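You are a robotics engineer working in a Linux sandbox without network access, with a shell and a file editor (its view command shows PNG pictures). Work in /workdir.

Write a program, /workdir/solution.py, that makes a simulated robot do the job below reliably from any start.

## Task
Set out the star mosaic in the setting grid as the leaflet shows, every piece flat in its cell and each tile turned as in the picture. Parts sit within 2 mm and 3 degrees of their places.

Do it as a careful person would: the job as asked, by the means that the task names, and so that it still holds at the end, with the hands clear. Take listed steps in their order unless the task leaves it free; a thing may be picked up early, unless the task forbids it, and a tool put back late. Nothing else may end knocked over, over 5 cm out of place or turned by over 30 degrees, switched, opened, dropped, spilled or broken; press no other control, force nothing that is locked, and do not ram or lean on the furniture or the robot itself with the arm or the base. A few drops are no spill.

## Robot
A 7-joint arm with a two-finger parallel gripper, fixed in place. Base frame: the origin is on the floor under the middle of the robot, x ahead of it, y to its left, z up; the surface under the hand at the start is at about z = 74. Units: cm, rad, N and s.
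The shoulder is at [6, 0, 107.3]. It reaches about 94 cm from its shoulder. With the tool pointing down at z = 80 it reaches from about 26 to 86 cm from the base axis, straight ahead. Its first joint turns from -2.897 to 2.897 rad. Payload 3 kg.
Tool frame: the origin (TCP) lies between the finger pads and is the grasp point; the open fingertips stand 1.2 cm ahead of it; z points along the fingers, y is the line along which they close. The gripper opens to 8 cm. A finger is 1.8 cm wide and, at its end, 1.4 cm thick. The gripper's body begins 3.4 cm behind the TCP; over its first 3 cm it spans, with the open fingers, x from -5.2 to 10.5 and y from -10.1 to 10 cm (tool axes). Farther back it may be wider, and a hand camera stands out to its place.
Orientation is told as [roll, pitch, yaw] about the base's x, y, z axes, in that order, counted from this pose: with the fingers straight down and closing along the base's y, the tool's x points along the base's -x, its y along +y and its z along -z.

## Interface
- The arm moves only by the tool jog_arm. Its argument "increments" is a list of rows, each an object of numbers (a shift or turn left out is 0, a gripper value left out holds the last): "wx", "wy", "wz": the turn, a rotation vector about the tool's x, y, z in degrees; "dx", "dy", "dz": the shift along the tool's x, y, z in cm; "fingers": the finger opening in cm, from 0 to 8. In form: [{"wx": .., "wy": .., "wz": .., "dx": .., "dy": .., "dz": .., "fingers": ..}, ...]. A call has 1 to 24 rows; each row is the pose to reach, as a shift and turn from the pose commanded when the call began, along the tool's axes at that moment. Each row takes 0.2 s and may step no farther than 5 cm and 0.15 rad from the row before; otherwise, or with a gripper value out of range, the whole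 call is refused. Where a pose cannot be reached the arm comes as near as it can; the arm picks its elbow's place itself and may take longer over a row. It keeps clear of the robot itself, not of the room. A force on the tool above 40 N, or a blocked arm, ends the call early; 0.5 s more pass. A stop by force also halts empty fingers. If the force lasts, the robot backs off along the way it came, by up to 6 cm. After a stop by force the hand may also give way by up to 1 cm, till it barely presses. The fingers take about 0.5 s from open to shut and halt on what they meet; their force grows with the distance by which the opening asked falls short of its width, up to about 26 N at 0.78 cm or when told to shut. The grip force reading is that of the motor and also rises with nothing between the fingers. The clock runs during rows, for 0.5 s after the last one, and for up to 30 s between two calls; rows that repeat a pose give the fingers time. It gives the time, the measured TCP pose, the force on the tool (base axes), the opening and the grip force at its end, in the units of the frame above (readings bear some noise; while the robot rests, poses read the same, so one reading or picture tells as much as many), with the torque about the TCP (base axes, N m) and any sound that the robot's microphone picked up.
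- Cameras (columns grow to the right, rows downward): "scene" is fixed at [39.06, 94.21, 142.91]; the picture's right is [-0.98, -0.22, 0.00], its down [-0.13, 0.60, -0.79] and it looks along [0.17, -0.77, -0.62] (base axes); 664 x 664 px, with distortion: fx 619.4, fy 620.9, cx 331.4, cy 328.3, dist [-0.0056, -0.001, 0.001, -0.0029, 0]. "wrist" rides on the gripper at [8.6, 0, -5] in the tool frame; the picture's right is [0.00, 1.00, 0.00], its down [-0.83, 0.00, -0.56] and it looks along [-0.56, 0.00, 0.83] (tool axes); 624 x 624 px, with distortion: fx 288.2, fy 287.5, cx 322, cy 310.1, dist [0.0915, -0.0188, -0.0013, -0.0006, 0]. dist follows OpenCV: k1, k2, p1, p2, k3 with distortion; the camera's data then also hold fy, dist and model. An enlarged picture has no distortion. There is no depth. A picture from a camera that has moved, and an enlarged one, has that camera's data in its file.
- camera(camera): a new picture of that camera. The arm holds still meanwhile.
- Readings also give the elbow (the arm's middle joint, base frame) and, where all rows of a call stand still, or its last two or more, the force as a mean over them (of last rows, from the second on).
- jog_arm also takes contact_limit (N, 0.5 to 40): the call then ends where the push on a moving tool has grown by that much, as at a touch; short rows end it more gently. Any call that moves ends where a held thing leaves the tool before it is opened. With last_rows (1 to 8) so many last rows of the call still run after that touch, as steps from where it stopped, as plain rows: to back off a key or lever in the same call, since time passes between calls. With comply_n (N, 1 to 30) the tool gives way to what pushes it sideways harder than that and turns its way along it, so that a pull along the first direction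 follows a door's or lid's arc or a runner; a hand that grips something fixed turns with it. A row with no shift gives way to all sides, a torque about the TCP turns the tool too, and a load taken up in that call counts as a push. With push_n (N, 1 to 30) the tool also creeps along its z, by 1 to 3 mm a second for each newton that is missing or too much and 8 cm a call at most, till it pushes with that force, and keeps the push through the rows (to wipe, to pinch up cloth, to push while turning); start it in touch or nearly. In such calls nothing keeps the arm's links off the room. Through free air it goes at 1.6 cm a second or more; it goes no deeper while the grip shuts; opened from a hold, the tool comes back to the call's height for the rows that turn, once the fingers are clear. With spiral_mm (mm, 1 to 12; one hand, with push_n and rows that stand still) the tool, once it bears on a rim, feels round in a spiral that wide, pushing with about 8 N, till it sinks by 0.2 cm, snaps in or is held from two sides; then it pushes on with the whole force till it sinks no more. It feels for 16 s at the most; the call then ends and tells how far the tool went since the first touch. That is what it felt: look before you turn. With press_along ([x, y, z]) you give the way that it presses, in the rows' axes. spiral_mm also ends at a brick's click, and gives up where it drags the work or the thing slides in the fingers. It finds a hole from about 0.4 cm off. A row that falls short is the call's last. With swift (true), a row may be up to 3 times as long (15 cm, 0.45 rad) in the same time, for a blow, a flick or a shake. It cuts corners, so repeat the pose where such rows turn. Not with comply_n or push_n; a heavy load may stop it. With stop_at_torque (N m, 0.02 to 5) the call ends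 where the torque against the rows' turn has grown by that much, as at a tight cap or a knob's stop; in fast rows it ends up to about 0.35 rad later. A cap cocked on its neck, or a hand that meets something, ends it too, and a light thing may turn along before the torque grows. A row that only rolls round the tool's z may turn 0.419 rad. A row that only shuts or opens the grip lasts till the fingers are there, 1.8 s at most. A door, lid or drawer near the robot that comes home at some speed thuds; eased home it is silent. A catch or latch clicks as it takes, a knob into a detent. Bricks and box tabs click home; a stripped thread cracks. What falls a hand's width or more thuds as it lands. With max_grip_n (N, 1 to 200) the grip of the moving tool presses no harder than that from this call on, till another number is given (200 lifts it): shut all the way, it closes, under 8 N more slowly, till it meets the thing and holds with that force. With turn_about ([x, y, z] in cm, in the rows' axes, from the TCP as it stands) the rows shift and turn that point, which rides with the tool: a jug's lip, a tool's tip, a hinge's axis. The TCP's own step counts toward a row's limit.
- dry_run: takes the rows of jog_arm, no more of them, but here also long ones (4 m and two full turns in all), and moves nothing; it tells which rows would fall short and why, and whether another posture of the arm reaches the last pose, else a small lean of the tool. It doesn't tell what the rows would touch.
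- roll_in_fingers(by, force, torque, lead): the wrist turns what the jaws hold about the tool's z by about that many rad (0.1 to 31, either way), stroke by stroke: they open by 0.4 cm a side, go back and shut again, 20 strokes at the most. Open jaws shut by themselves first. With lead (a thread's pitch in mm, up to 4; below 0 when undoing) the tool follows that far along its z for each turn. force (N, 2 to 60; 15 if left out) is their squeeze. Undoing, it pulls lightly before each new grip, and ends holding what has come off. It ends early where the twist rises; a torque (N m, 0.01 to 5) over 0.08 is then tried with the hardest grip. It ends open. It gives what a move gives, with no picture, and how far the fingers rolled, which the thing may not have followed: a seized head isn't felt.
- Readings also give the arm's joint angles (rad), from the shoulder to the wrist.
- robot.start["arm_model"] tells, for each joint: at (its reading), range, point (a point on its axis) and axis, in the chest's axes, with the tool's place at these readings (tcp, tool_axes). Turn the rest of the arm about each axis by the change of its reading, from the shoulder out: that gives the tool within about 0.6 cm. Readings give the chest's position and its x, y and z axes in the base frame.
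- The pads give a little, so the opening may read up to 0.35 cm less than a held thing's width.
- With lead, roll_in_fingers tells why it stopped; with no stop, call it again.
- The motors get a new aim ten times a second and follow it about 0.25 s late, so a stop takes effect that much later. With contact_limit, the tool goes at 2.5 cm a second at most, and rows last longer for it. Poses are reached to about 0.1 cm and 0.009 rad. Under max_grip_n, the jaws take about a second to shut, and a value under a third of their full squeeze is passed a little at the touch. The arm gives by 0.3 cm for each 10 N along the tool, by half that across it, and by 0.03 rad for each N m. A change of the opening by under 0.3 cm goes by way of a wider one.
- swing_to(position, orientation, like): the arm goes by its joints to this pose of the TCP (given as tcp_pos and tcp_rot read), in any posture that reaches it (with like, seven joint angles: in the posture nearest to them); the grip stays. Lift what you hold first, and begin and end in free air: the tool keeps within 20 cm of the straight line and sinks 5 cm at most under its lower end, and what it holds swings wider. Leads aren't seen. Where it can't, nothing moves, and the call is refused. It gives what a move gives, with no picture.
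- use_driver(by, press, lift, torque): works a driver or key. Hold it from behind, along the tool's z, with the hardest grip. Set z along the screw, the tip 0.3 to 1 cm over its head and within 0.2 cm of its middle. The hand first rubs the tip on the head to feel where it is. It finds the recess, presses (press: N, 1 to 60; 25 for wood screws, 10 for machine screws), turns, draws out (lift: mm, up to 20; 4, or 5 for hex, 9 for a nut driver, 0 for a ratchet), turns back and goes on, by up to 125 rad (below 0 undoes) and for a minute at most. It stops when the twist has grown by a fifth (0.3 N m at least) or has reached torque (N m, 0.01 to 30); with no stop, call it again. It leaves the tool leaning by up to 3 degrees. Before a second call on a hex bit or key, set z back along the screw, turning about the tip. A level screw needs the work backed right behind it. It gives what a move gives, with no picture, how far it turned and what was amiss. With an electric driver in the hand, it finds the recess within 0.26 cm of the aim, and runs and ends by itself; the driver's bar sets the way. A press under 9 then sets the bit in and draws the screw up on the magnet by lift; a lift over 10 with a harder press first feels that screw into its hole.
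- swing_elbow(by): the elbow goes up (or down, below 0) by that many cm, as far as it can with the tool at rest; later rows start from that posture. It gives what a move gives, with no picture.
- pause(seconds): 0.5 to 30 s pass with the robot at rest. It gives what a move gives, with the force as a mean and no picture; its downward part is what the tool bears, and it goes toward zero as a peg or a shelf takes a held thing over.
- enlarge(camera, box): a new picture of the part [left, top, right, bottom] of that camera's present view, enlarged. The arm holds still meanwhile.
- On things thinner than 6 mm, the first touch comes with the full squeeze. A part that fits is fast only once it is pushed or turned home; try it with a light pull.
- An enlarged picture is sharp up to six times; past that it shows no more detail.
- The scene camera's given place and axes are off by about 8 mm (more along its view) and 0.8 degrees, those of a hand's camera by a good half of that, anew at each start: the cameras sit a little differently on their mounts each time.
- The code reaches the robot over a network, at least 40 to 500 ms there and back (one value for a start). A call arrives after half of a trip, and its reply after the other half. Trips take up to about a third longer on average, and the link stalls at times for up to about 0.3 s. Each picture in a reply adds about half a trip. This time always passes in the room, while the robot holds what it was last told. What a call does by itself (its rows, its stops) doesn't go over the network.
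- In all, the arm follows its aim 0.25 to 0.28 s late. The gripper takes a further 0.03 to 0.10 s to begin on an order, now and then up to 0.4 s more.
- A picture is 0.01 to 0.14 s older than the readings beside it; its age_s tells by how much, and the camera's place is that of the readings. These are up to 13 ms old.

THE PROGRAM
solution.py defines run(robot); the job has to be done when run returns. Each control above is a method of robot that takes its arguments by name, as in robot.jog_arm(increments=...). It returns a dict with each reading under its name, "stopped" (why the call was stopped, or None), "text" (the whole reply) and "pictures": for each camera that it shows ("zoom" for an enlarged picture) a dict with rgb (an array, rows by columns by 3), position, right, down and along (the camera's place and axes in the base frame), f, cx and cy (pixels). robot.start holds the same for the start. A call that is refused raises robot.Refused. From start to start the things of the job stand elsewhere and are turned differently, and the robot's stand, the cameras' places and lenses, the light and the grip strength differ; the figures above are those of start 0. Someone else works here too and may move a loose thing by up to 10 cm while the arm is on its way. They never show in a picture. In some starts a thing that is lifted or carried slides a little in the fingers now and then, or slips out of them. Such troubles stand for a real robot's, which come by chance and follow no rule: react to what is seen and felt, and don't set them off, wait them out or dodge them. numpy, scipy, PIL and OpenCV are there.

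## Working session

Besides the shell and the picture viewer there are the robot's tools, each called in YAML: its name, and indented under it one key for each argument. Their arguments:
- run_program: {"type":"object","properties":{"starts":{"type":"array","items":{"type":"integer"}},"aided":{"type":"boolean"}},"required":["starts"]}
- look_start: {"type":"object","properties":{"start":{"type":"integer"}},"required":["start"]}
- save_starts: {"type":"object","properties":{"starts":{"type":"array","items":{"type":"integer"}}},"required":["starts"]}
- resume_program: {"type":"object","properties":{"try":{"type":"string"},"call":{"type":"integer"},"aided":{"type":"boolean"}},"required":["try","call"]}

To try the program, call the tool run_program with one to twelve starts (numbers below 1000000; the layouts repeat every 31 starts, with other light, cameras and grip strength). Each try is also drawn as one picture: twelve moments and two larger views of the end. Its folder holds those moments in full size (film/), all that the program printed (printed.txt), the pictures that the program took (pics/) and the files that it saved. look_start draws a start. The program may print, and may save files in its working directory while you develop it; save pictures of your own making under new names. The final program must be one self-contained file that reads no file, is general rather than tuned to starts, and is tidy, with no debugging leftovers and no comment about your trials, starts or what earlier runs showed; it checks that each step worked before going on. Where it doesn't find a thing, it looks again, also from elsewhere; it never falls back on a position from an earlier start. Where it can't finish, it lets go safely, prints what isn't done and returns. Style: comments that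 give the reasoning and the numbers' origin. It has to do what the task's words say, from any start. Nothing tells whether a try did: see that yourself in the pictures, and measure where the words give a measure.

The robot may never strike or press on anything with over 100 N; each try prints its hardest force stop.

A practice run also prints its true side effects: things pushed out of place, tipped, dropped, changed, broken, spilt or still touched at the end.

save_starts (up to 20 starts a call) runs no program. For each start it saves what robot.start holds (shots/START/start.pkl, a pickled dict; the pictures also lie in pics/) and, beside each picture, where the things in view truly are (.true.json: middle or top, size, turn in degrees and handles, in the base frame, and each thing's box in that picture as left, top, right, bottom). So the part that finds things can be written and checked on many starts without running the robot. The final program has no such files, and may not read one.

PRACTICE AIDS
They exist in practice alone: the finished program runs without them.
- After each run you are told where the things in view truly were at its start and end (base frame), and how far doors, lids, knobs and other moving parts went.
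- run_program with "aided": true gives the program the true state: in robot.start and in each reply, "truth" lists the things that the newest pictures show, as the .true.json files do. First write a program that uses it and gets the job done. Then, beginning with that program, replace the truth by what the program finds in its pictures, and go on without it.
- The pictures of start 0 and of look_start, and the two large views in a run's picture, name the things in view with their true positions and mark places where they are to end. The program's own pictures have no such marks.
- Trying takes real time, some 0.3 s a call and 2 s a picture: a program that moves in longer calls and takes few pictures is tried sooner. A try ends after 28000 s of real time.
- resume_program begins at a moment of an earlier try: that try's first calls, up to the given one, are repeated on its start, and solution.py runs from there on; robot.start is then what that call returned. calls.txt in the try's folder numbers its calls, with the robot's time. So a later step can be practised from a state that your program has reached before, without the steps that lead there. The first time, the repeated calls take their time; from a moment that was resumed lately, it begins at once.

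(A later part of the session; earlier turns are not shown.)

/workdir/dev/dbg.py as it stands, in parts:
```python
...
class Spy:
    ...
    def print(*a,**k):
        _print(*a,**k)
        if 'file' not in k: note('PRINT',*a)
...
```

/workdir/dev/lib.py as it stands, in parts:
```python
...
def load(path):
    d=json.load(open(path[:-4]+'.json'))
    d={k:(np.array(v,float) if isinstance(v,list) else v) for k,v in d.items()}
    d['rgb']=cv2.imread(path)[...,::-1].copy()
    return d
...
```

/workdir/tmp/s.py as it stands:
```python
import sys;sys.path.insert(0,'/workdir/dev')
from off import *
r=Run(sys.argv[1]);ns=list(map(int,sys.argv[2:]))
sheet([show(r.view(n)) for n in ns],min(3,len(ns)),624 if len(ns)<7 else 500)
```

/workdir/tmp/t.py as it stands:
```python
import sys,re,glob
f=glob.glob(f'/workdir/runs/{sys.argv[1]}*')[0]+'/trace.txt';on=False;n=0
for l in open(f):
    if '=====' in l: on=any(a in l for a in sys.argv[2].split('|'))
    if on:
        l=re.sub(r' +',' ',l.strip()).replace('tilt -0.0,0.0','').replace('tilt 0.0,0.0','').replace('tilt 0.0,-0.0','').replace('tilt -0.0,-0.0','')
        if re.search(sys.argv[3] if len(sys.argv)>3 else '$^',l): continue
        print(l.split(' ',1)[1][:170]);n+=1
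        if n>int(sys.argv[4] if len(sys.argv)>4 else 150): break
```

```bash
cd /workdir; head -26 runs/016_start39/trace.txt | cut -c1-150; python tmp/t.py 016_start39 "sun 3" "TRUE|held|down" 60
```

```text
  40.1 p007 cal [-0.052  0.072 -0.504] [-0.0042  0.0054  0.0007] [68.16 9.95 75.54] yaw 0.0 tilt 0.0,0.0 [0.7 0.4 0.3 0.3 0.3 0.3 0.3 0.2] 22
  96.1 p011 cal [-0.026 -0.298  0.068] [-0.0036  0.0048  0.0006] [68.16 9.96 74.85] yaw 0.0 tilt 0.0,0.0 [0.5 0.5 0.4 0.4 0.4 0.4 0.4 0.3] 28
  96.1 p011 scan 10 di0.99@73,30,75.0 di0.98@73,-8,75.0 su0.98@81,29,75.0 po0.98@80,-12,75.0 su0.97@65,-11,75.0 su0.96@92,-15,75.0 po0.95@73,-16,75.0 
  96.1 p011 scan 14 st1.00@75,53,75.0 st1.00@71,48,75.0 di0.98@84,40,75.0 di0.98@47,20,75.0 po0.95@66,38,75.0 di0.95@73,30,75.0 po0.89@75,39,75.0 su0.
  96.1 p011 scan 19 st1.00@73,-34,75.0 po0.99@55,-9,75.0 po0.98@54,-18,75.0 su0.98@65,-11,75.0 st0.98@76,-26,75.0 di0.97@73,-8,75.0 po0.95@62,-21,75.0
  96.1 p011 SURVEY
 111.9 p012 scan 19 st1.00@75,53,75.0 po0.98@66,38,75.0 st0.96@71,48,75.0 di0.96@84,40,75.0 po0.93@75,39,75.0
 118.8 p013 scan 20 su1.00@49,29,75.0 st1.00@71,48,75.0 st1.00@75,53,75.0 di0.99@47,20,75.0 di0.92@73,30,75.0 po0.88@75,39,75.0 po0.86@66,38,75.0 po0.
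 118.8 p013 mount [-0.026 -0.298  0.068] [-0.0036  0.0048  0.0006] grid [68.16 9.96 74.85] yaw 0.0 tilt 0.0,0.0 card [86.58 12.13 74.05] yaw -0.8 tilt
 118.8 p013     sun 1.00 [49.28 29.34 75.05] yaw -174.1 tilt -0.0,0.0
 118.8 p013     strip 1.00 [71.40 47.67 75.05] yaw 5.4 tilt -0.0,-0.0
 118.8 p013     strip 1.00 [75.29 53.23 75.05] yaw 5.7 tilt -0.0,-0.0
 118.8 p013     diamond 0.99 [46.54 19.89 75.05] yaw 14.5 tilt 0.0,-0.0
 118.8 p013     diamond 0.92 [72.56 30.20 75.05] yaw -1.2 tilt 0.0,0.0
 118.8 p013     point 0.88 [74.54 38.65 75.05] yaw 89.3 tilt 0.0,-0.0
 118.8 p013     point 0.86 [65.97 37.91 75.05] yaw -70.1 tilt -0.0,-0.0
 118.8 p013     point 0.85 [65.99 29.64 75.05] yaw -90.0 tilt -0.0,-0.0
 118.8 p013     diamond 0.96 [83.70 39.83 75.05] yaw 77.0 tilt 0.0,-0.0
 118.8 p013     strip 1.00 [72.61 -34.28 75.05] yaw 169.7 tilt 0.0,0.0
 118.8 p013     point 0.99 [54.95 -8.92 75.05] yaw 0.0 tilt 0.0,0.0
 118.8 p013     point 0.98 [53.58 -17.84 75.05] yaw -104.1 tilt -0.0,-0.0
 118.8 p013     sun 0.98 [65.04 -10.93 75.05] yaw -143.1 tilt -0.0,0.0
 118.8 p013     strip 0.98 [76.41 -26.16 75.05] yaw 171.5 tilt 0.0,0.0
 118.8 p013     diamond 0.97 [73.27 -8.25 75.05] yaw 4.1 tilt 0.0,0.0
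 118.8 p013     point 0.95 [61.54 -21.40 75.05] yaw -86.3 tilt -0.0,0.0
 118.8 p013     point 0.91 [73.18 -16.09 75.05] yaw 94.4 tilt -0.0,-0.0
p019 ===== step 2, sun 3
p020 scan 18
p021 scan 18 po0.99@80,-12,75.0 su0.99@92,-15,75.0
p022 scan 18 su1.00@92,-15,75.0
p023 scan 18
p024 scan 18 po0.98@80,-12,75.0 su0.97@92,-15,75.0
p025 scan 18 su0.99@92,-15,75.0
p026 scan 18
p027 scan 18 po0.99@80,-12,75.0 su0.97@92,-15,75.0
p028 scan 18
p029 scan 18 su0.99@92,-15,75.0 po0.98@80,-12,75.0
p030 scan 18
p031 scan 18 su0.99@92,-15,75.0 po0.99@80,-12,75.0
p031 PRINT step 2, sun 3: no piece stays where it was seen
p031 RECOVER
p032 scan 18 di1.00@73,-8,75.0 po0.99@73,-16,75.0 po0.97@80,-12,75.0 su0.96@92,-15,75.0
p033 scan 18 su1.00@92,-15,75.0
p034 scan 18
p035 scan 18 su1.00@92,-15,75.0 po0.99@80,-12,75.0
p036 scan 18
p037 scan 18 su1.00@92,-15,75.0 po0.99@80,-12,75.0
p038 scan 18
p039 scan 18 su0.99@92,-15,75.0 po0.98@80,-12,75.0
p040 scan 18
p041 scan 18 su0.99@92,-15,75.0 po0.99@80,-12,75.0
p042 scan 18
p043 scan 18 su1.00@92,-15,75.0 po0.98@80,-12,75.0
p044 scan 18 su1.00@92,-15,75.0
p044 PRINT step 2, sun 3: no piece stays where it was seen
p044 RECOVER
p045 scan 18 di1.00@73,-8,75.0 po1.00@73,-16,75.0 po0.98@80,-12,75.0 su0.96@92,-15,75.0
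p046 scan 18 su0.99@92,-15,75.0
p047 scan 18
p048 scan 18 po0.98@80,-12,75.0 su0.98@92,-15,75.0
p049 scan 18
p050 scan 18 su1.00@92,-15,75.0 po0.98@80,-12,75.0
p051 scan 18
p052 scan 18 po0.99@80,-12,75.0 su0.98@92,-15,75.0
p053 scan 18
p054 scan 18 po0.99@80,-12,75.0 su0.98@92,-15,75.0
p055 scan 18 su0.99@92,-15,75.0
p056 scan 18
p057 scan 18 su1.00@92,-15,75.0 po0.99@80,-12,75.0
p057 PRINT step 2, sun 3: no piece stays where it was seen
p057 RECOVER
p058 scan 18 di1.00@73,-8,75.0 po0.99@73,-16,75.0 po0.97@80,-12,75.0 su0.95@92,-15,75.0
p058 cannot pass [90.35 -13.80 76.79] yaw 173.4 tilt -39.9,-9.8 [78.36 -18.83 76.79] yaw 173.4 tilt -39.9,-9.8
p058 cannot pass [90.52 -13.78 76.78] yaw 173.4 tilt -35.8,-8.8 [78.53 -18.80 76.78] yaw 173.4 tilt -35.8,-8.8
p058 cannot pass [90.64 -14.49 77.01] yaw 173.4 tilt -31.6,-19.0 [78.65 -19.52 77.01] yaw 173.4 tilt -31.6,-19.0
p058 cannot pass [90.81 -14.41 76.95] yaw 173.4 tilt -27.7,-16.7 [78.83 -19.44 76.95] yaw 173.4 tilt -27.7,-16.7
p058 cannot pass [90.46 -14.57 77.04] yaw 173.4 tilt -35.2,-21.2 [78.47 -19.60 77.04] yaw 173.4 tilt -35.2,-21.2
p059 scan 18 su1.00@92,-15,75.0
p060 scan 18
p061 scan 18 po0.98@80,-12,75.0 su0.98@92,-15,75.0
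p062 scan 18
p063 scan 18 po0.99@80,-12,75.0 su0.98@92,-15,75.0
p064 scan 18 su1.00@92,-15,75.0
p065 scan 18
p066 scan 18 po0.98@80,-12,75.0 su0.98@92,-15,75.0
p067 scan 18
p068 scan 18 su0.99@92,-15,75.0 po0.98@80,-12,75.0
```

```bash
cd /workdir; python tmp/t.py 016_start48 "strip 3" "xxx" 110; python tmp/t.py 016_start42 "sun 2" "xxx" 12;  python tmp/t.py 016_start43 "sun 3" "xxx" 12
```

```text
p074 ===== step 6, strip 3
p075 scan 2 st0.99@59,51,75.0
p075 plan set strip 0.99 [59.23 51.02 75.03] yaw 173.7  | grasp [57.74 51.19 75.63] yaw -6.3  gap 3.0
p075 TRUE err [0.13 0.02 0.03] yaw -6.0 tilt 0
p075 picked gap 1.73 held [1.45 -0.00 -0.61] yaw -180.0 
p076 held [2.20 0.00 -0.51] yaw -180.0 tilt -0.4,0.0 fits 0.00 0.53 19
p076 down True [-0.01 -0.02 0.68] yaw 0.1 tilt -0.2,-0.1 lag [ 0.01 -0. -0. ]
p077 PRINT step 6, strip 3: the piece is not seen at its cell
p077 RECOVER
p078 scan 2 st0.80@56,11,76.7
p079 inspect 0.76 [-0.17 0.14 0.60] yaw -0.2 tilt 0.5,0.0
p079 TRUE err [-0.81 0.54 1.2 ] yaw -90.0 tilt 2
p079 proud None
p079 PRINT step 6, strip 3: the piece is not felt where it was seen
p079 RECOVER
p080 scan 2 st0.74@56,9,77.0
p081 scan 2
p082 scan 2 st0.70@57,10,77.6
p082 plan set strip 0.70 [57.42 9.75 77.59] yaw 89.7 tilt 0.9,0.0 | grasp [57.42 8.24 78.16] yaw 89.7 tilt 0.9,0.0 gap 3.0
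p082 TRUE err [ 0.62 -1.05 1.49] yaw -90.0 tilt 2
p082 PRINT step 6, strip 3: the fingers did not close on the piece's width
p082 RECOVER
p083 scan 2
p084 inspect 0.95 [-0.38 -0.36 0.63] yaw -0.2 tilt -0.1,-0.0
p084 TRUE err [ 0.98 -1.44 2.11] yaw -90.0 tilt 2
p084 proud None
p084 PRINT step 6, strip 3: the piece is not felt where it was seen
p084 RECOVER
p085 scan 2
p086 scan 2 st0.99@57,11,76.5
p086 plan set strip 0.99 [57.01 10.56 76.54] yaw 90.0 tilt 0.7,-0.0 | grasp [57.01 9.05 77.12] yaw 90.0 tilt 0.7,-0.0 gap 3.0
p086 TRUE err [ 0.21 -0.24 0.44] yaw -90.0 tilt 2
p086 PRINT step 6, strip 3: the fingers did not close on the piece's width
p086 RECOVER
p087 scan 2
p088 scan 1
p089 scan 1 st0.99@79,-35,75.0
p089 plan slide strip 0.99 [79.20 -35.26 75.03] yaw 14.7  | grasp [78.59 -36.06 76.56] yaw -71.6 tilt 7.9,8.2 gap 0.5 | goal [73.40 -36.79 75.03] yaw 14.7 
p089 TRUE err [ -0.5 -45.26 -0.77] yaw 90.0 tilt 0
p090 scan 1 st0.99@73,-37,75.0
p090 plan set strip 0.99 [73.33 -36.80 75.03] yaw 14.5  | grasp [71.88 -37.18 75.63] yaw 14.5  gap 3.0
p090 TRUE err [ -6.37 -46.8 -0.77] yaw 90.0 tilt 0
p090 picked gap 1.73 held [1.55 -0.00 -0.59] yaw -0.0 
p091 held [1.54 -0.02 -0.59] yaw -0.0  fits 0.96 0.96 1
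p091 down True [0.00 -0.08 1.25] yaw -0.1 tilt 0.5,-0.3 lag [ 0.07 -0. -0. ]
p092 held [1.54 -0.01 -0.59] yaw -0.1  fits 0.97 0.97 1
p092 down True [0.04 -0.01 1.25] yaw 0.0 tilt 0.4,-0.2 lag [ 0.06 0.03 -0. ]
p093 held [1.52 -0.01 -0.59] yaw -0.1  fits 0.98 0.98 1
p093 down True [0.10 -0.02 1.29] yaw 0.0 tilt 0.1,0.2 lag [ 0.06 0.12 -0. ]
p094 held [1.52 -0.00 -0.59] yaw -0.0  fits 0.99 0.99 1
p094 down True [-0.02 -0.03 1.34] yaw 0.0 tilt -0.1,0.2 lag [ 0.08 0.06 -0. ]
p094 PRINT step 6, strip 3: the piece does not go down into its cell
p094 RECOVER
p094 down True [-0.63 5.24 -0.72] yaw -0.0 tilt -0.3,0.2 lag [-0.01 -0.03 -0. ]
p095 scan 2 st0.97@52,9,75.0
p096 inspect 0.98 [-0.48 0.38 0.86] yaw -0.4 tilt -1.0,-0.0
p096 TRUE err [ 0.34 -0.37 0.59] yaw -91.0 tilt 2
p096 PRINT step 6, strip 3: stopped in row 18: the force on the tool passed its limit at 40 N (the readings are from after the stop); the commanded pose is now the measur
p096 RECOVER
p097 scan 2 st0.98@52,9,75.0 st0.72@56,11,76.7
p098 scan 2 st0.84@52,9,75.0
p099 scan 2 st0.98@51,9,75.0 st0.73@57,11,76.3
p099 plan set strip 0.73 [57.02 10.92 76.33] yaw 89.9  | grasp [57.02 9.42 77.15] yaw 89.9  gap 3.0
p099 TRUE err [0.42 0.12 0.23] yaw -90.0 tilt 2
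p099 PRINT step 6, strip 3: stopped in row 2: the force on the tool passed its limit at 40 N (the readings are from after the stop); the commanded pose is now the measure
p099 RECOVER
p100 scan 2 st0.97@52,9,75.0 st0.82@57,11,76.3
p101 scan 2 st0.97@52,9,75.0 st0.77@57,11,76.2
p101 plan carry strip 0.77 [57.05 10.89 76.21] yaw 90.3 tilt 0.5,-0.0 | grasp [57.01 17.02 77.09] yaw 90.3 tilt 0.5,-0.0 gap 3.0 | goal [47.06 7.88 75.03] yaw 90.3 
p101 TRUE err [0.25 0.09 0.11] yaw -91.0 tilt 2
p101 picked gap 1.69 held [-6.18 -0.00 -0.79] yaw 0.0 
p102 scan 2 st0.82@47,8,75.0 st0.72@52,9,75.0
p102 plan set strip 0.72 [51.60 9.38 75.03] yaw 90.1  | grasp [51.60 7.88 75.63] yaw 90.1  gap 3.0
p102 TRUE err [4.5 1.48 0.03] yaw -90.0 tilt 0
p102 picked gap 1.71 held [1.49 0.00 -0.60] yaw -0.0 
p103 held [1.49 -0.01 -0.60] yaw -0.0  fits 0.98 0.98 1
p103 down True [0.06 -0.06 0.59] yaw 0.1 tilt -0.1,-0.3 lag [ 0.06 0.06 -0. ]
p104 inspect 0.92 [-0.01 -0.09 0.00] yaw 0.1 
p104 TRUE err [9.57 2.06 0.83] yaw -90.0 tilt 0
p104 proud 0.005
p016 ===== step 2, sun 2
p017 scan 19 di1.00@73,-10,75.0 po0.99@64,-17,75.0 po0.98@54,-9,75.0 su0.97@66,-10,75.0
p017 plan set sun 0.97 [66.18 -10.17 75.04] yaw 167.6  | grasp [66.18 -10.17 75.64] yaw -102.4  gap 6.0
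p017 TRUE err [-0.02 -0.07 0.04] yaw -12.0 tilt 0
p017 PRINT step 2, sun 2: a finger met something beside the piece
p017 RECOVER
p018 scan 20 di1.00@73,-10,75.0 su1.00@60,-10,75.0 po0.99@64,-17,75.0 po0.99@72,-18,75.0 po0.97@81,-11,75.0 po0.89@54,-9,75.0
p019 scan 20 po0.99@72,-18,75.0 su0.99@60,-10,75.0 po0.98@54,-9,75.0 di0.97@73,-10,75.0 po0.97@64,-17,75.0
p019 plan set sun 0.99 [60.20 -10.20 75.04] yaw 167.3  | grasp [60.20 -10.20 75.64] yaw -12.7  gap 6.0
p019 TRUE err [-0.1 -0.1 0.04] yaw -13.0 tilt 0
p019 picked gap 4.71 held [0.04 -0.00 -0.60] yaw -180.0 
p020 held [0.03 -0.01 -0.60] yaw -179.9  fits 0.86 0.86 1
p020 down True [-0.01 0.06 0.60] yaw -0.1 tilt 0.0,0.1 lag [ 0.06 0.01 -0. ]
p019 ===== step 2, sun 3
p020 scan 18 su1.00@83,-21,75.0
p020 plan slide sun 1.00 [83.19 -20.80 75.03] yaw -75.6  | grasp [82.47 -20.60 76.30] yaw -15.1 tilt 5.7,0.0 gap 0.5 | goal [80.30 -19.99 75.03] yaw -75.6 
p020 TRUE err [-0.01 0. 0.03] yaw 104.0 tilt 0
p020 PRINT step 2, sun 3: the piece is not felt where it was seen
p020 RECOVER
p021 scan 19 di1.00@73,-10,75.0 su1.00@85,-26,75.0 po0.99@81,-8,75.0
p022 scan 18 su1.00@85,-26,75.0 di1.00@73,-10,75.0 po0.99@81,-8,75.0
p023 scan 18 su0.98@85,-26,75.0
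p023 plan slide sun 0.98 [84.63 -25.66 75.03] yaw -76.0  | grasp [84.03 -26.70 76.62] yaw 4.8 tilt 15.6,-6.6 gap 0.5 | goal [79.48 -22.57 75.03] yaw -76.0 
p023 TRUE err [ 0.03 -0.06 0.03] yaw 104.0 tilt 0
p024 scan 18 su0.99@80,-23,75.0
p024 plan set sun 0.99 [79.50 -22.59 75.04] yaw -76.0  | grasp [79.50 -22.59 75.64] yaw 14.0  gap 6.0
```

```bash
cd /workdir; python tmp/s.py 016_start48 76 77 79 84 86 96; python - <<'E'
import pickle,numpy as np
L=pickle.load(open('/workdir/runs/016_start48/log.pkl','rb'))
n=0
for e in L:
    if e[0]=='call':
        if e[1]=='camera':
            n+=1
            if n in (76,77,79,96,97,99,100): print(n,[(t['centre'],t['yaw'],t.get('tilt')) for t in (e[3]['truth']['things'] if isinstance(e[3]['truth'],dict) else e[3]['truth']) if 'strip' in t['name'] and t['centre'][0]<60])
        if n in (96,99) and e[1]=='jog_arm':
            r=e[3];I=e[2]['increments'];print(n,r['time'],len(I),{k:round(v,2) for k,v in I[-1].items() if abs(v)>0.005},I[0].get('fingers'),e[2].get('contact_limit'),r['tcp_pos'],r['wrist_force'],r['finger_gap'],(r['stopped'] or '')[:50])
E
```

```text
76 [([56.7, 10.0, 77.6], -90.0, 0)]
77 [([56.8, 10.8, 75.6], -90.0, 2)]
79 [([56.8, 10.8, 75.6], -90.0, 2)]
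96 [([56.8, 10.8, 75.6], -91.0, 2)]
96 1173.6 7 {'dx': 0.39, 'dy': -0.48, 'dz': 8.44, 'wx': 0.03} 0.5 None [57.17, 10.52, 79.81] [-0.3, 0.0, 0.0] 0.56 
96 1174.4 1 {'dz': 1.1, 'fingers': 0.5} 0.5 None [57.2, 10.51, 78.75] [-0.3, -0.1, -0.3] 0.56 
96 1178.5 18 {'dz': 1.7} None 3.0 [57.07, 10.47, 77.32] [0.4, -0.6, 0.5] 0.56 stopped in row 18: the force on the tool passed it
96 1179.3 1 {} None None [57.06, 10.47, 77.32] [0.1, -0.7, 0.6] 0.55 
96 1181.1 6 {'dx': -0.01, 'dz': -5.71} None None [56.96, 10.45, 83.05] [-0.5, -0.6, -0.5] 0.56 
96 1186.6 24 {'dx': -2.48, 'dy': 0.51, 'dz': -0.84, 'wx': 0.12, 'wy': 0.04, 'wz': 142.07} 8.0 None [54.54, 10.0, 83.88] [0.3, -0.1, 0.7] 7.99 
96 1189.2 10 {'dx': 0.42, 'dy': 0.21, 'dz': -0.16, 'wx': 0.01, 'wy': -0.02, 'wz': 26.31} 8.0 None [54.17, 9.93, 84.03] [-0.5, 0.2, 0.6] 7.99 
97 [([56.6, 10.8, 75.6], -90.0, 2)]
99 [([56.6, 10.8, 75.6], -90.0, 2)]
99 1211.5 19 {'dx': 1.02, 'dy': 1.74, 'dz': 6.61, 'wx': -0.08, 'wy': -0.03, 'wz': 90.25} 3.0 None [57.03, 9.31, 82.71] [-0.3, 0.5, -0.3] 2.97 
99 1213.0 4 {'dx': -0.03, 'dz': 4.22, 'wz': 0.06} 3.0 None [56.96, 9.39, 78.39] [-0.1, -0.5, -0.1] 2.97 
99 1216.2 13 {'dz': 1.3} None 4.0 [57.01, 9.51, 77.19] [-0.9, -0.4, 0.3] 2.97 
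99 1217.3 2 {} 0.0 None [56.94, 9.46, 77.3] [0.5, -0.1, 0.6] 0.0 stopped in row 2: the force on the tool passed its
99 1218.0 1 {} None None [56.93, 9.46, 77.28] [-0.9, -0.1, 0.7] 0.0 
99 1219.9 6 {'dy': 0.01, 'dz': -5.73} None None [56.84, 9.51, 83.04] [-0.2, 0.1, -0.1] 0.0 
99 1223.9 17 {'dx': 0.54, 'dy': 2.95, 'dz': -0.99, 'wx': 0.1, 'wy': -0.08, 'wz': 79.59} 8.0 None [54.0, 8.97, 83.94] [-0.2, 0.3, -0.3] 8.01 
100 [([56.8, 10.8, 75.6], -91.0, 2)]
```

View /workdir/tmp/a.png

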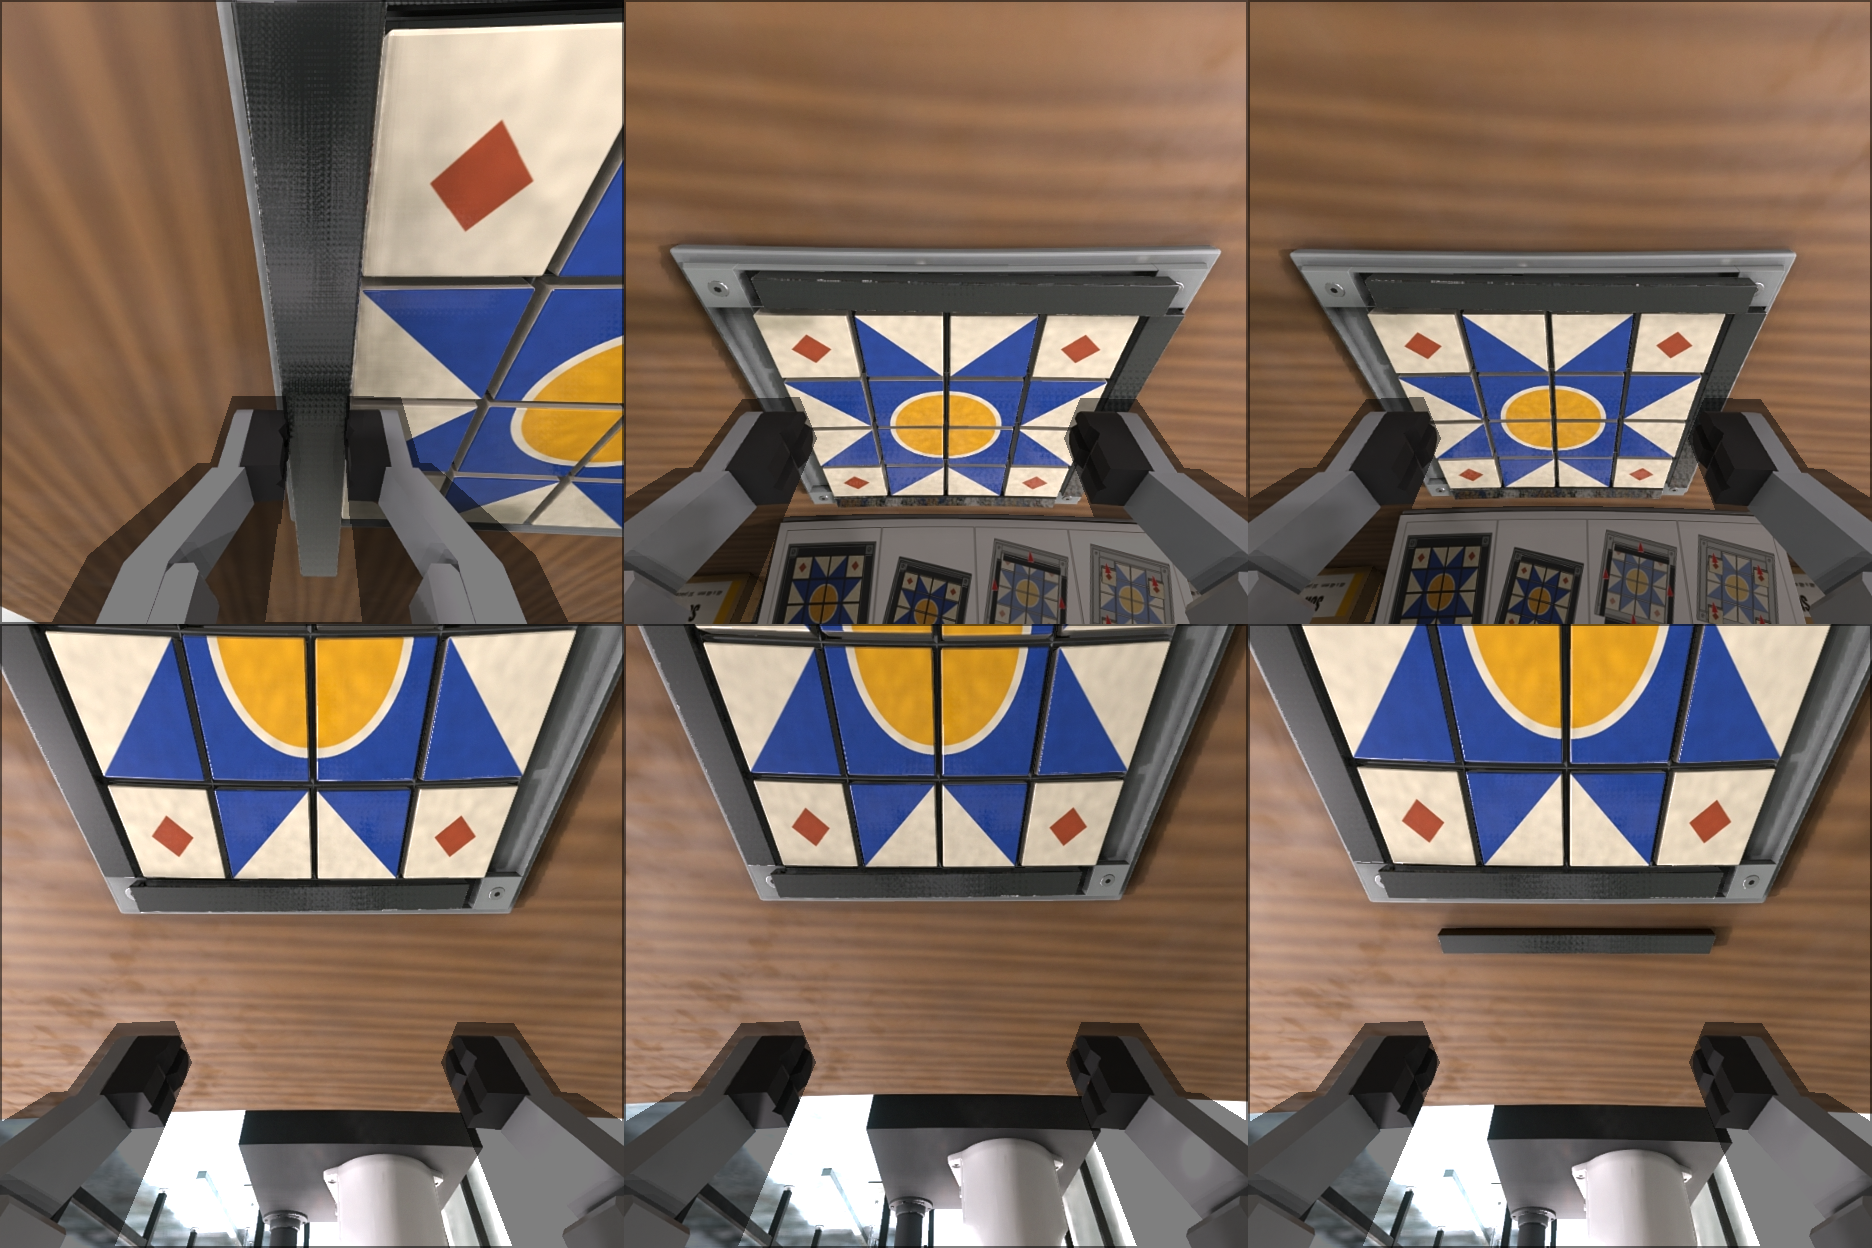

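```bash
cd /workdir; wc -l dev/parts/*.py; cat dev/parts/1_*.py dev/parts/2_*.py
```

```text
  171 dev/parts/1_base.py
  229 dev/parts/2_view.py
  250 dev/parts/3_pieces.py
  148 dev/parts/4_arm.py
  164 dev/parts/5_bench.py
  244 dev/parts/6_plan.py
  482 dev/parts/7_job.py
 1688 total
"""Sets out the star mosaic in the setting grid, step by step as the leaflet shows.

The hand camera is first calibrated on the grid's four screws and the grid's height is
felt. Each piece is then looked at from close by, pinched by its top few millimetres (so
that the fingertips stay above the pieces already set), measured in the hand, lowered into
its cell, let go, and checked by sight and by touch. Pieces that the upright hand cannot
reach or grip are first slid or carried to a free spot. Units are cm, rad and N; poses are
4 x 4 matrices.
"""
import itertools
from collections import namedtuple

import cv2
import numpy as np
from scipy import fft, ndimage
from scipy.optimize import least_squares, linprog
from scipy.spatial.transform import Rotation

# The pieces and the grid, measured in enlarged pictures and by touch. A piece's frame
# lies in the middle of its top face, the grid's frame in the middle of its cells' floor.
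THICK = 1.0
ROUNDING = 0.12                   # the radius of a piece's edges
HALF = {"sun": (2.4, 2.4), "point": (2.4, 2.4), "diamond": (2.4, 2.4), "strip": (10.2, 0.9)}
COUNTS = {"sun": 4, "point": 8, "diamond": 4, "strip": 4}
SAME_TURNS = {"sun": (0,), "point": (0,), "diamond": (0, 1, 2, 3), "strip": (0, 2)}
SUN_DISC, SUN_RING = 3.47, 3.87   # radii about the tile's (+, +) corner
DIAMOND = 1.07                    # half the red diamond's diagonal
PITCH = 5.2                       # from rib to rib
RIM = 11.5                        # from the grid's middle to its screws and strip channels
GRID_HALF = 13.1
PLATE = 0.8                       # the cells' floor above the table
RIB = 0.5                         # wedge-shaped, so a cell catches a piece 0.17 off
SCREW = 0.58                      # the screw heads above the cells' floor

# The leaflet: an A3 card that leans back by 30 degrees on a stand.
CARD_HEIGHT, CARD_LEAN = 26.5, np.radians(30)
BOX_DEPTH, BOX_HEIGHT = 11.0, 7.0   # the stock boxes' room, behind the card's foot
TABLE = 74.0                        # as the robot's description gives it; felt exactly later

# The hand (tool axes): the fingers from the robot's description, the rest from pictures.
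TIP = 1.2                         # fingertips ahead of the TCP
FINGER_WIDE, FINGER_THICK = 1.8, 1.4
HAND_BOXES = (((-2.2, 2.2), (-10.3, 10.3), (-9.5, -3.4)),     # the fingers' rail
              ((-5.3, 3.2), (-3.0, 3.0), (-10.0, -5.0)),      # its middle
              ((3.2, 10.5), (-2.5, 2.5), (-9.0, -4.0)),       # camera
              ((-7.5, 4.5), (-7.5, 7.5), (-15.0, -11.0)))     # wrist
DOWN = np.diag([-1.0, 1.0, -1.0, 1.0])                        # the tool at zero angles


class Setback(Exception):
    """A step that didn't work and may be tried anew."""


class Trouble(Exception):
    """Something that keeps the job from going on."""


# ---------------------------------------------------------------- geometry

def pose(at=(0, 0, 0), turn=(0, 0, 0)):
    """The pose with this position and rotation vector."""
    matrix = np.eye(4)
    matrix[:3, :3] = Rotation.from_rotvec(turn).as_matrix()
    matrix[:3, 3] = at
    return matrix


def flat(at, yaw=0.0):
    return pose(at, (0, 0, yaw))


def levelled(matrix):
    return flat(matrix[:3, 3], yaw_of(matrix))


def raised(matrix, height):
    return pose((0, 0, height)) @ matrix


def inverse(matrix):
    return np.linalg.inv(matrix)


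def place_points(matrix, points):
    return np.asarray(points, float) @ matrix[:3, :3].T + matrix[:3, 3]


def turn_of(matrix):
    return Rotation.from_matrix(matrix[:3, :3]).as_rotvec()


def yaw_of(matrix):
    return np.arctan2(matrix[1, 0] - matrix[0, 1], matrix[0, 0] + matrix[1, 1])


def tilt_of(matrix):
    return np.arccos(min(1.0, abs(matrix[2, 2])))


def wrap(angle):
    return (angle + np.pi) % (2 * np.pi) - np.pi


def apart(a, b):
    """The level distance between two poses."""
    return np.hypot(*(a[:2, 3] - b[:2, 3]))


def part_way(start, end, share):
    rest = inverse(start) @ end
    return start @ pose(share * rest[:3, 3], share * turn_of(rest))


def box_points(spans, step=np.inf):
    """Points that fill a box, no farther apart than step (its corners by default)."""
    axes = [np.linspace(a, b, max(2, int(np.ceil((b - a) / step)) + 1)) for a, b in spans]
    return np.stack(np.meshgrid(*axes, indexing="ij"), -1).reshape(-1, 3)


def ramp(value, zero, one):
    return np.clip((value - zero) / (one - zero), 0, 1)


class Piece:
    """A tile or strip. The (+, +) corner is a sun's middle and a point's blue corner."""

    def __init__(self, kind, where, score=0.0, failures=0, doubts=0):
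        self.kind, self.pose, self.score = kind, where, score
        self.failures = failures   # grasps and looks that came to nothing
        self.doubts = doubts       # grows with each look that should have shown it and did not

    def points(self, step=np.inf):
        a, b = HALF[self.kind]
        return place_points(self.pose, box_points(((-a, a), (-b, b), (-THICK, 0)), step))

    def top_at(self, points, margin):
        """The height of the top face at these points, or -inf beside it."""
        normal, middle = self.pose[:3, 2], self.pose[:3, 3]
        level = points[..., :2] - middle[:2]
        rise = -(level @ normal[:2]) / normal[2]
        local = level @ self.pose[:2, :2] + rise[..., None] * self.pose[2, :2]
        over = np.all(np.abs(local) < np.add(HALF[self.kind], margin), -1)
        return np.where(over, middle[2] + rise, -np.inf)


Slot = namedtuple("Slot", "name kind pose")


def mosaic(grid):
    """The places of the pieces, in the order of the leaflet's steps.

    Each step is one piece, repeated in quarter turns about the middle. The suns meet in
    the middle; each point has its blue corner at a corner of the block of suns.
    """
    inner, outer = PITCH / 2, 1.5 * PITCH
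    steps = ((2, "sun", inner, inner, 2), (3, "point", outer, inner, 1),
             (4, "point", outer, -inner, 2), (5, "diamond", outer, outer, 0),
             (6, "strip", RIM, 0, 1))
    return [Slot(f"step {step}, {kind} {n + 1}", kind,
                 grid @ flat((0, 0, 0), n * np.pi / 2) @ flat((x, y, THICK), turn * np.pi / 2))
            for step, kind, x, y, turn in steps for n in range(4)]


def misfit(found, wanted, kind):
    """How far a piece is from a pose: level shift, turn, and its corners' worst height."""
    offset = inverse(wanted) @ found
    turn = min(abs(wrap(yaw_of(offset) - n * np.pi / 2)) for n in SAME_TURNS[kind])
    rise = abs(offset[2, 3]) + np.abs(offset[2, :2]) @ HALF[kind]
    return np.hypot(*offset[:2, 3]), turn, rise


# ---------------------------------------------------------------- pictures

def camera_pose(picture):
    axes = np.array([picture[name] for name in ("right", "down", "along")], float).T
    return pose(picture["position"], Rotation.from_matrix(axes).as_rotvec())


# The hand camera as the robot's description states it, in tool axes.
STATED_MOUNT = pose((8.6, 0, -5.12), Rotation.from_euler("xyz", (-34.2, 0, 90), True).as_rotvec())


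class View:
    """A picture, the pose it was taken from, and which of its pixels show the table."""

    def __init__(self, picture, gap=None):
        self.raw, self.gap, self.stated = picture["rgb"], gap, camera_pose(picture)
        self.tool = self.stated @ inverse(STATED_MOUNT)
        self.focal = np.array([picture["f"], picture.get("fy", picture["f"])], float)
        self.centre = np.array([picture["cx"], picture["cy"]]) - 0.5   # from pixel edges to middles
        self.dist = picture.get("dist", np.zeros(5))
        self.correct(np.eye(4), 1.0)

    def correct(self, mount, balance):
        """Applies the camera's error on its mount and a colour balance."""
        self.camera, self.rgb = self.stated @ mount, (self.raw * balance).astype(np.float32)
        self.clear = np.zeros(self.raw.shape[:2], np.uint8)
        self.clear[2:-2, 2:-2] = 1
        if self.gap is not None:
            self.hide_hand(self.gap)

    def project(self, points, camera=None):
        """The pixels of points; those far outside the field of view go to -1000."""
        local = place_points(inverse(self.camera if camera is None else camera), points)
        depth = np.maximum(local[..., 2], 1e-3)
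        x, y = local[..., 0] / depth, local[..., 1] / depth
        r2 = x * x + y * y
        k1, k2, p1, p2, k3 = self.dist
        radial = 1 + r2 * (k1 + r2 * (k2 + r2 * k3))
        bent = np.stack([x * radial + 2 * p1 * x * y + p2 * (r2 + 2 * x * x),
                         y * radial + p1 * (r2 + 2 * y * y) + 2 * p2 * x * y], -1)
        return np.where(r2[..., None] < 3.5, bent * self.focal + self.centre, -1000.0)

    def hide(self, points):
        """Marks the pixels that the convex hull of these points covers."""
        pixels = self.project(points)
        pixels = pixels[pixels[:, 0] != -1000.0]
        if len(pixels) > 2:
            cv2.fillConvexPoly(self.clear, cv2.convexHull(np.int32(pixels)), 0)

    def hide_hand(self, gap):
        for side in (-1, 1):
            pad = ((-1.0, 1.0), (gap / 2 + 0.03, gap / 2 + 1.55), (-1.0, TIP + 0.1))
            root = ((-1.3, 1.3), (gap / 2 + 0.2, gap / 2 + 3.0), (-3.6, -2.2))
            neck = ((-1.1, 1.1), (gap / 2 + 0.1, gap / 2 + 1.8), (-1.0, -0.6))
            for boxes in ((pad,), (neck, root)):
                corners = np.vstack([box_points(box) for box in boxes]) * (1, side, 1)
                self.hide(place_points(self.tool, corners))
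        self.hide(place_points(self.tool, box_points(((-3, 2.2), (-10, 10), (-7, -3.3)), 1.0)))

    def sample(self, pixels, image=None):
        """The colours at a 2-D array of pixels, and whether each is in clear view."""
        pixels = pixels.astype(np.float32)
        colours = cv2.remap(self.rgb if image is None else image, pixels, None, cv2.INTER_LINEAR)
        return colours, cv2.remap(self.clear, pixels, None, cv2.INTER_NEAREST) > 0


class Map:
    """A view as seen from straight above: the plane of a frame, to scale.

    Rows run along the frame's x and columns along its y.
    """

    def __init__(self, view, frame, half, scale):
        self.frame, self.scale = frame, scale
        self.middle = np.round(np.multiply(half, scale) * np.ones(2)).astype(int)
        index = np.stack(np.indices(2 * self.middle + 1), -1)
        self.points = self.point(index)
        # Smoothing first keeps fine grain from folding into the coarser map.
        distance = np.linalg.norm(view.camera[:3, 3] - frame[:3, 3])
        blur = 0.35 * view.focal[0] / distance / scale
        image = cv2.GaussianBlur(view.rgb, (0, 0), blur) if blur > 0.5 else view.rgb
        self.rgb, self.seen = view.sample(view.project(self.points), image)
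        self.light = self.rgb.mean(-1) + 2
        red, green, blue = np.moveaxis(self.rgb + 2, -1, 0)
        self.warm, self.red = (red - blue) / (red + blue), (red - green) / (red + green)

    def point(self, index):
        level = (np.asarray(index) - self.middle) / self.scale
        return level @ self.frame[:3, :2].T + self.frame[:3, 3]

    def stencil(self, radius, yaw):
        """The x and y of a template's pixels, in a frame turned by yaw against the map's."""
        count = int(np.ceil(radius * self.scale))
        u, v = (np.indices((2 * count + 1,) * 2) - count) / self.scale
        return u * np.cos(yaw) + v * np.sin(yaw), v * np.cos(yaw) - u * np.sin(yaw)


def correlator(image, radius):
    """A function that slides a centred template (up to this radius) over the image."""
    shape = [fft.next_fast_len(size + 2 * radius + 1, True) for size in image.shape]
    spectrum = fft.rfft2(image.astype(np.float32), shape)

    def correlate(template):
        start = template.shape[0] // 2
        product = spectrum * fft.rfft2(template[::-1, ::-1].astype(np.float32), shape)
        whole = fft.irfft2(product, shape)
        return whole[start:start + image.shape[0], start:start + image.shape[1]]
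    return correlate


def unit_sum(weights):
    return weights / weights.sum()


# ---------------------------------------------------------------- the grid and the leaflet

def find_grid(view, frame, half, yaws):
    """The likeliest pose of the empty grid in a frame's plane, and its score (0 to 1).

    It is told by its colour (a grey square on wood) and by its dark lines together.
    """
    top = Map(view, frame, half, 4.0)
    shade = np.log(top.light)
    lines = cv2.morphologyEx(shade, cv2.MORPH_BLACKHAT, np.ones((5, 5), np.uint8))
    inside = ndimage.binary_erosion(top.seen, iterations=2)
    radius = 23.0
    lines_at = correlator(ramp(lines, 0.02, 0.2) * inside, int(radius * top.scale))
    # Under any colour cast the wood is warmer than the grid by about 0.35.
    grey = (0.2 - np.clip(top.warm, -0.15, 0.5)) / 0.35
    grey_at = correlator(grey * top.seen, int(radius * top.scale))
    best = (-1.0, frame)
    for yaw in yaws:
        x, y = top.stencil(radius, yaw)
        out = np.maximum(abs(x), abs(y))
        off_rib = np.minimum(*(abs((v + PITCH / 2) % PITCH - PITCH / 2) for v in (x, y)))
        field = out < 2 * PITCH + 0.5
        ribs = unit_sum(field * ramp(off_rib, 0.45, 0.1)) - unit_sum(field * (off_rib > 0.8))
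        square = unit_sum(out < GRID_HALF) - unit_sum(abs(out - GRID_HALF - 1.5) < 1.2)
        score = np.sqrt(np.clip(lines_at(ribs), 0, 1) * np.clip(grey_at(square), 0, 1))
        index = np.unravel_index(score.argmax(), score.shape)
        if score[index] > best[0]:
            best = (score[index], flat(top.point(index), yaw_of(frame) + yaw))
    return best


def screw_points(grid):
    return place_points(grid, [(x, y, SCREW) for x in (-RIM, RIM) for y in (-RIM, RIM)])


def find_screw(view, point, radius):
    """The pixel of the dark socket in a screw's head near this point, or None."""
    top = Map(view, flat(point), radius + 0.7, 50.0)
    if not top.seen.all():
        return None
    shade, blob = np.log(top.light), 0
    for size in (0.13 * top.scale, 0.2 * top.scale):
        xx, yy, xy = (ndimage.gaussian_filter(shade, size, order) * size ** 2
                      for order in ((2, 0), (0, 2), (1, 1)))
        blob = blob + np.maximum(xx * yy - xy ** 2, 0) * (xx > 0)
    blob[np.linalg.norm(top.points - point, axis=-1) > radius] = 0
    index = np.unravel_index(blob.argmax(), blob.shape)
    if blob[index] < 3e-4:
        return None
    return view.project(top.point(ndimage.center_of_mass(np.maximum(blob - 0.8 * blob[index], 0))))


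def sight_screws(views, grids, radius):
    """The screws that each view shows within radius of where its grid has them."""
    return [(v, s, pixel) for v, (view, grid) in enumerate(zip(views, grids))
            for s, point in enumerate(screw_points(grid))
            if (pixel := find_screw(view, point, radius)) is not None]


def calibrate(views, sights, grid, floor=None):
    """The hand camera's true place on its mount and the grid's pose, from sights of the screws.

    A sight is (view number, screw number, pixel). Upright views cannot tell the camera's
    height on the hand from the grid's height: a felt floor settles that. Also returns
    each sight's error in pixels.
    """
    def unpack(x):
        return pose(x[:3], x[3:6]), grid @ flat(x[6:9], x[9])

    def pixel_errors(x):
        mount, found = unpack(x)
        screws = screw_points(found)
        return np.array([views[v].project(screws[s], views[v].stated @ mount) - pixel
                         for v, s, pixel in sights]).reshape(-1, 2)

    def residuals(x):
        # A sight is good to 0.2 px, the mount as stated to 0.6 cm and 0.012 rad.
        height = 0.0 if floor is None else (grid[2, 3] + x[8] - floor) / 0.005
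        return np.r_[(pixel_errors(x) * trust[:, None]).ravel() / 0.2,
                     x[:6] / np.repeat((0.6, 0.012), 3), height]

    x, trust = np.zeros(10), np.ones(len(sights))
    for outlier in (4.0, 2.0, 1.0, 0.5, 0.5, 0.5):
        x = least_squares(residuals, x, x_scale="jac").x
        errors = np.linalg.norm(pixel_errors(x), axis=1)
        trust = 1 / (1 + (errors / outlier) ** 2)
    return (*unpack(x), errors)


def find_card(view, table):
    """The middle of the leaflet's foot (x pointing behind it) and half its width, or None.

    table is the grid's frame at the table's height; the card stands beyond the grid.
    """
    # The map begins 2 beyond the grid, whose rim is nearly as pale as the card.
    top = Map(view, table @ pose((GRID_HALF + 11, 0, 0)), (9, 36), 6.0)
    white = top.seen & (abs(top.warm) < 0.16) & (top.light > 1.15 * np.median(top.light[:8]))
    # Tiles are narrower than 8 cm, so only the card's blank lower margin holds such a line.
    white = cv2.morphologyEx(white.astype(np.uint8), cv2.MORPH_OPEN,
                             np.ones((2, int(8 * top.scale) | 1), np.uint8))
    columns = np.flatnonzero(white.any(0))
    if len(columns) < 30 * top.scale:
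        return None
    rows = white[:, columns].argmax(0).astype(float)
    middle = abs(columns - np.median(columns)) < 15 * top.scale
    line = least_squares(lambda k: k[0] * columns[middle] + k[1] - rows[middle],
                         (0.0, np.median(rows)), loss="cauchy").x
    foot = columns[abs(np.polyval(line, columns) - rows) < 0.7 * top.scale]
    ends = top.point([(np.polyval(line, c), c) for c in (foot.min(), foot.max())])
    along = ends[1] - ends[0]
    if not 41 < np.linalg.norm(along) < 46:   # A3 is 42 wide; less means that an end is hidden
        return None
    return flat(ends.mean(0), np.arctan2(-along[0], along[1])), np.linalg.norm(along) / 2
```

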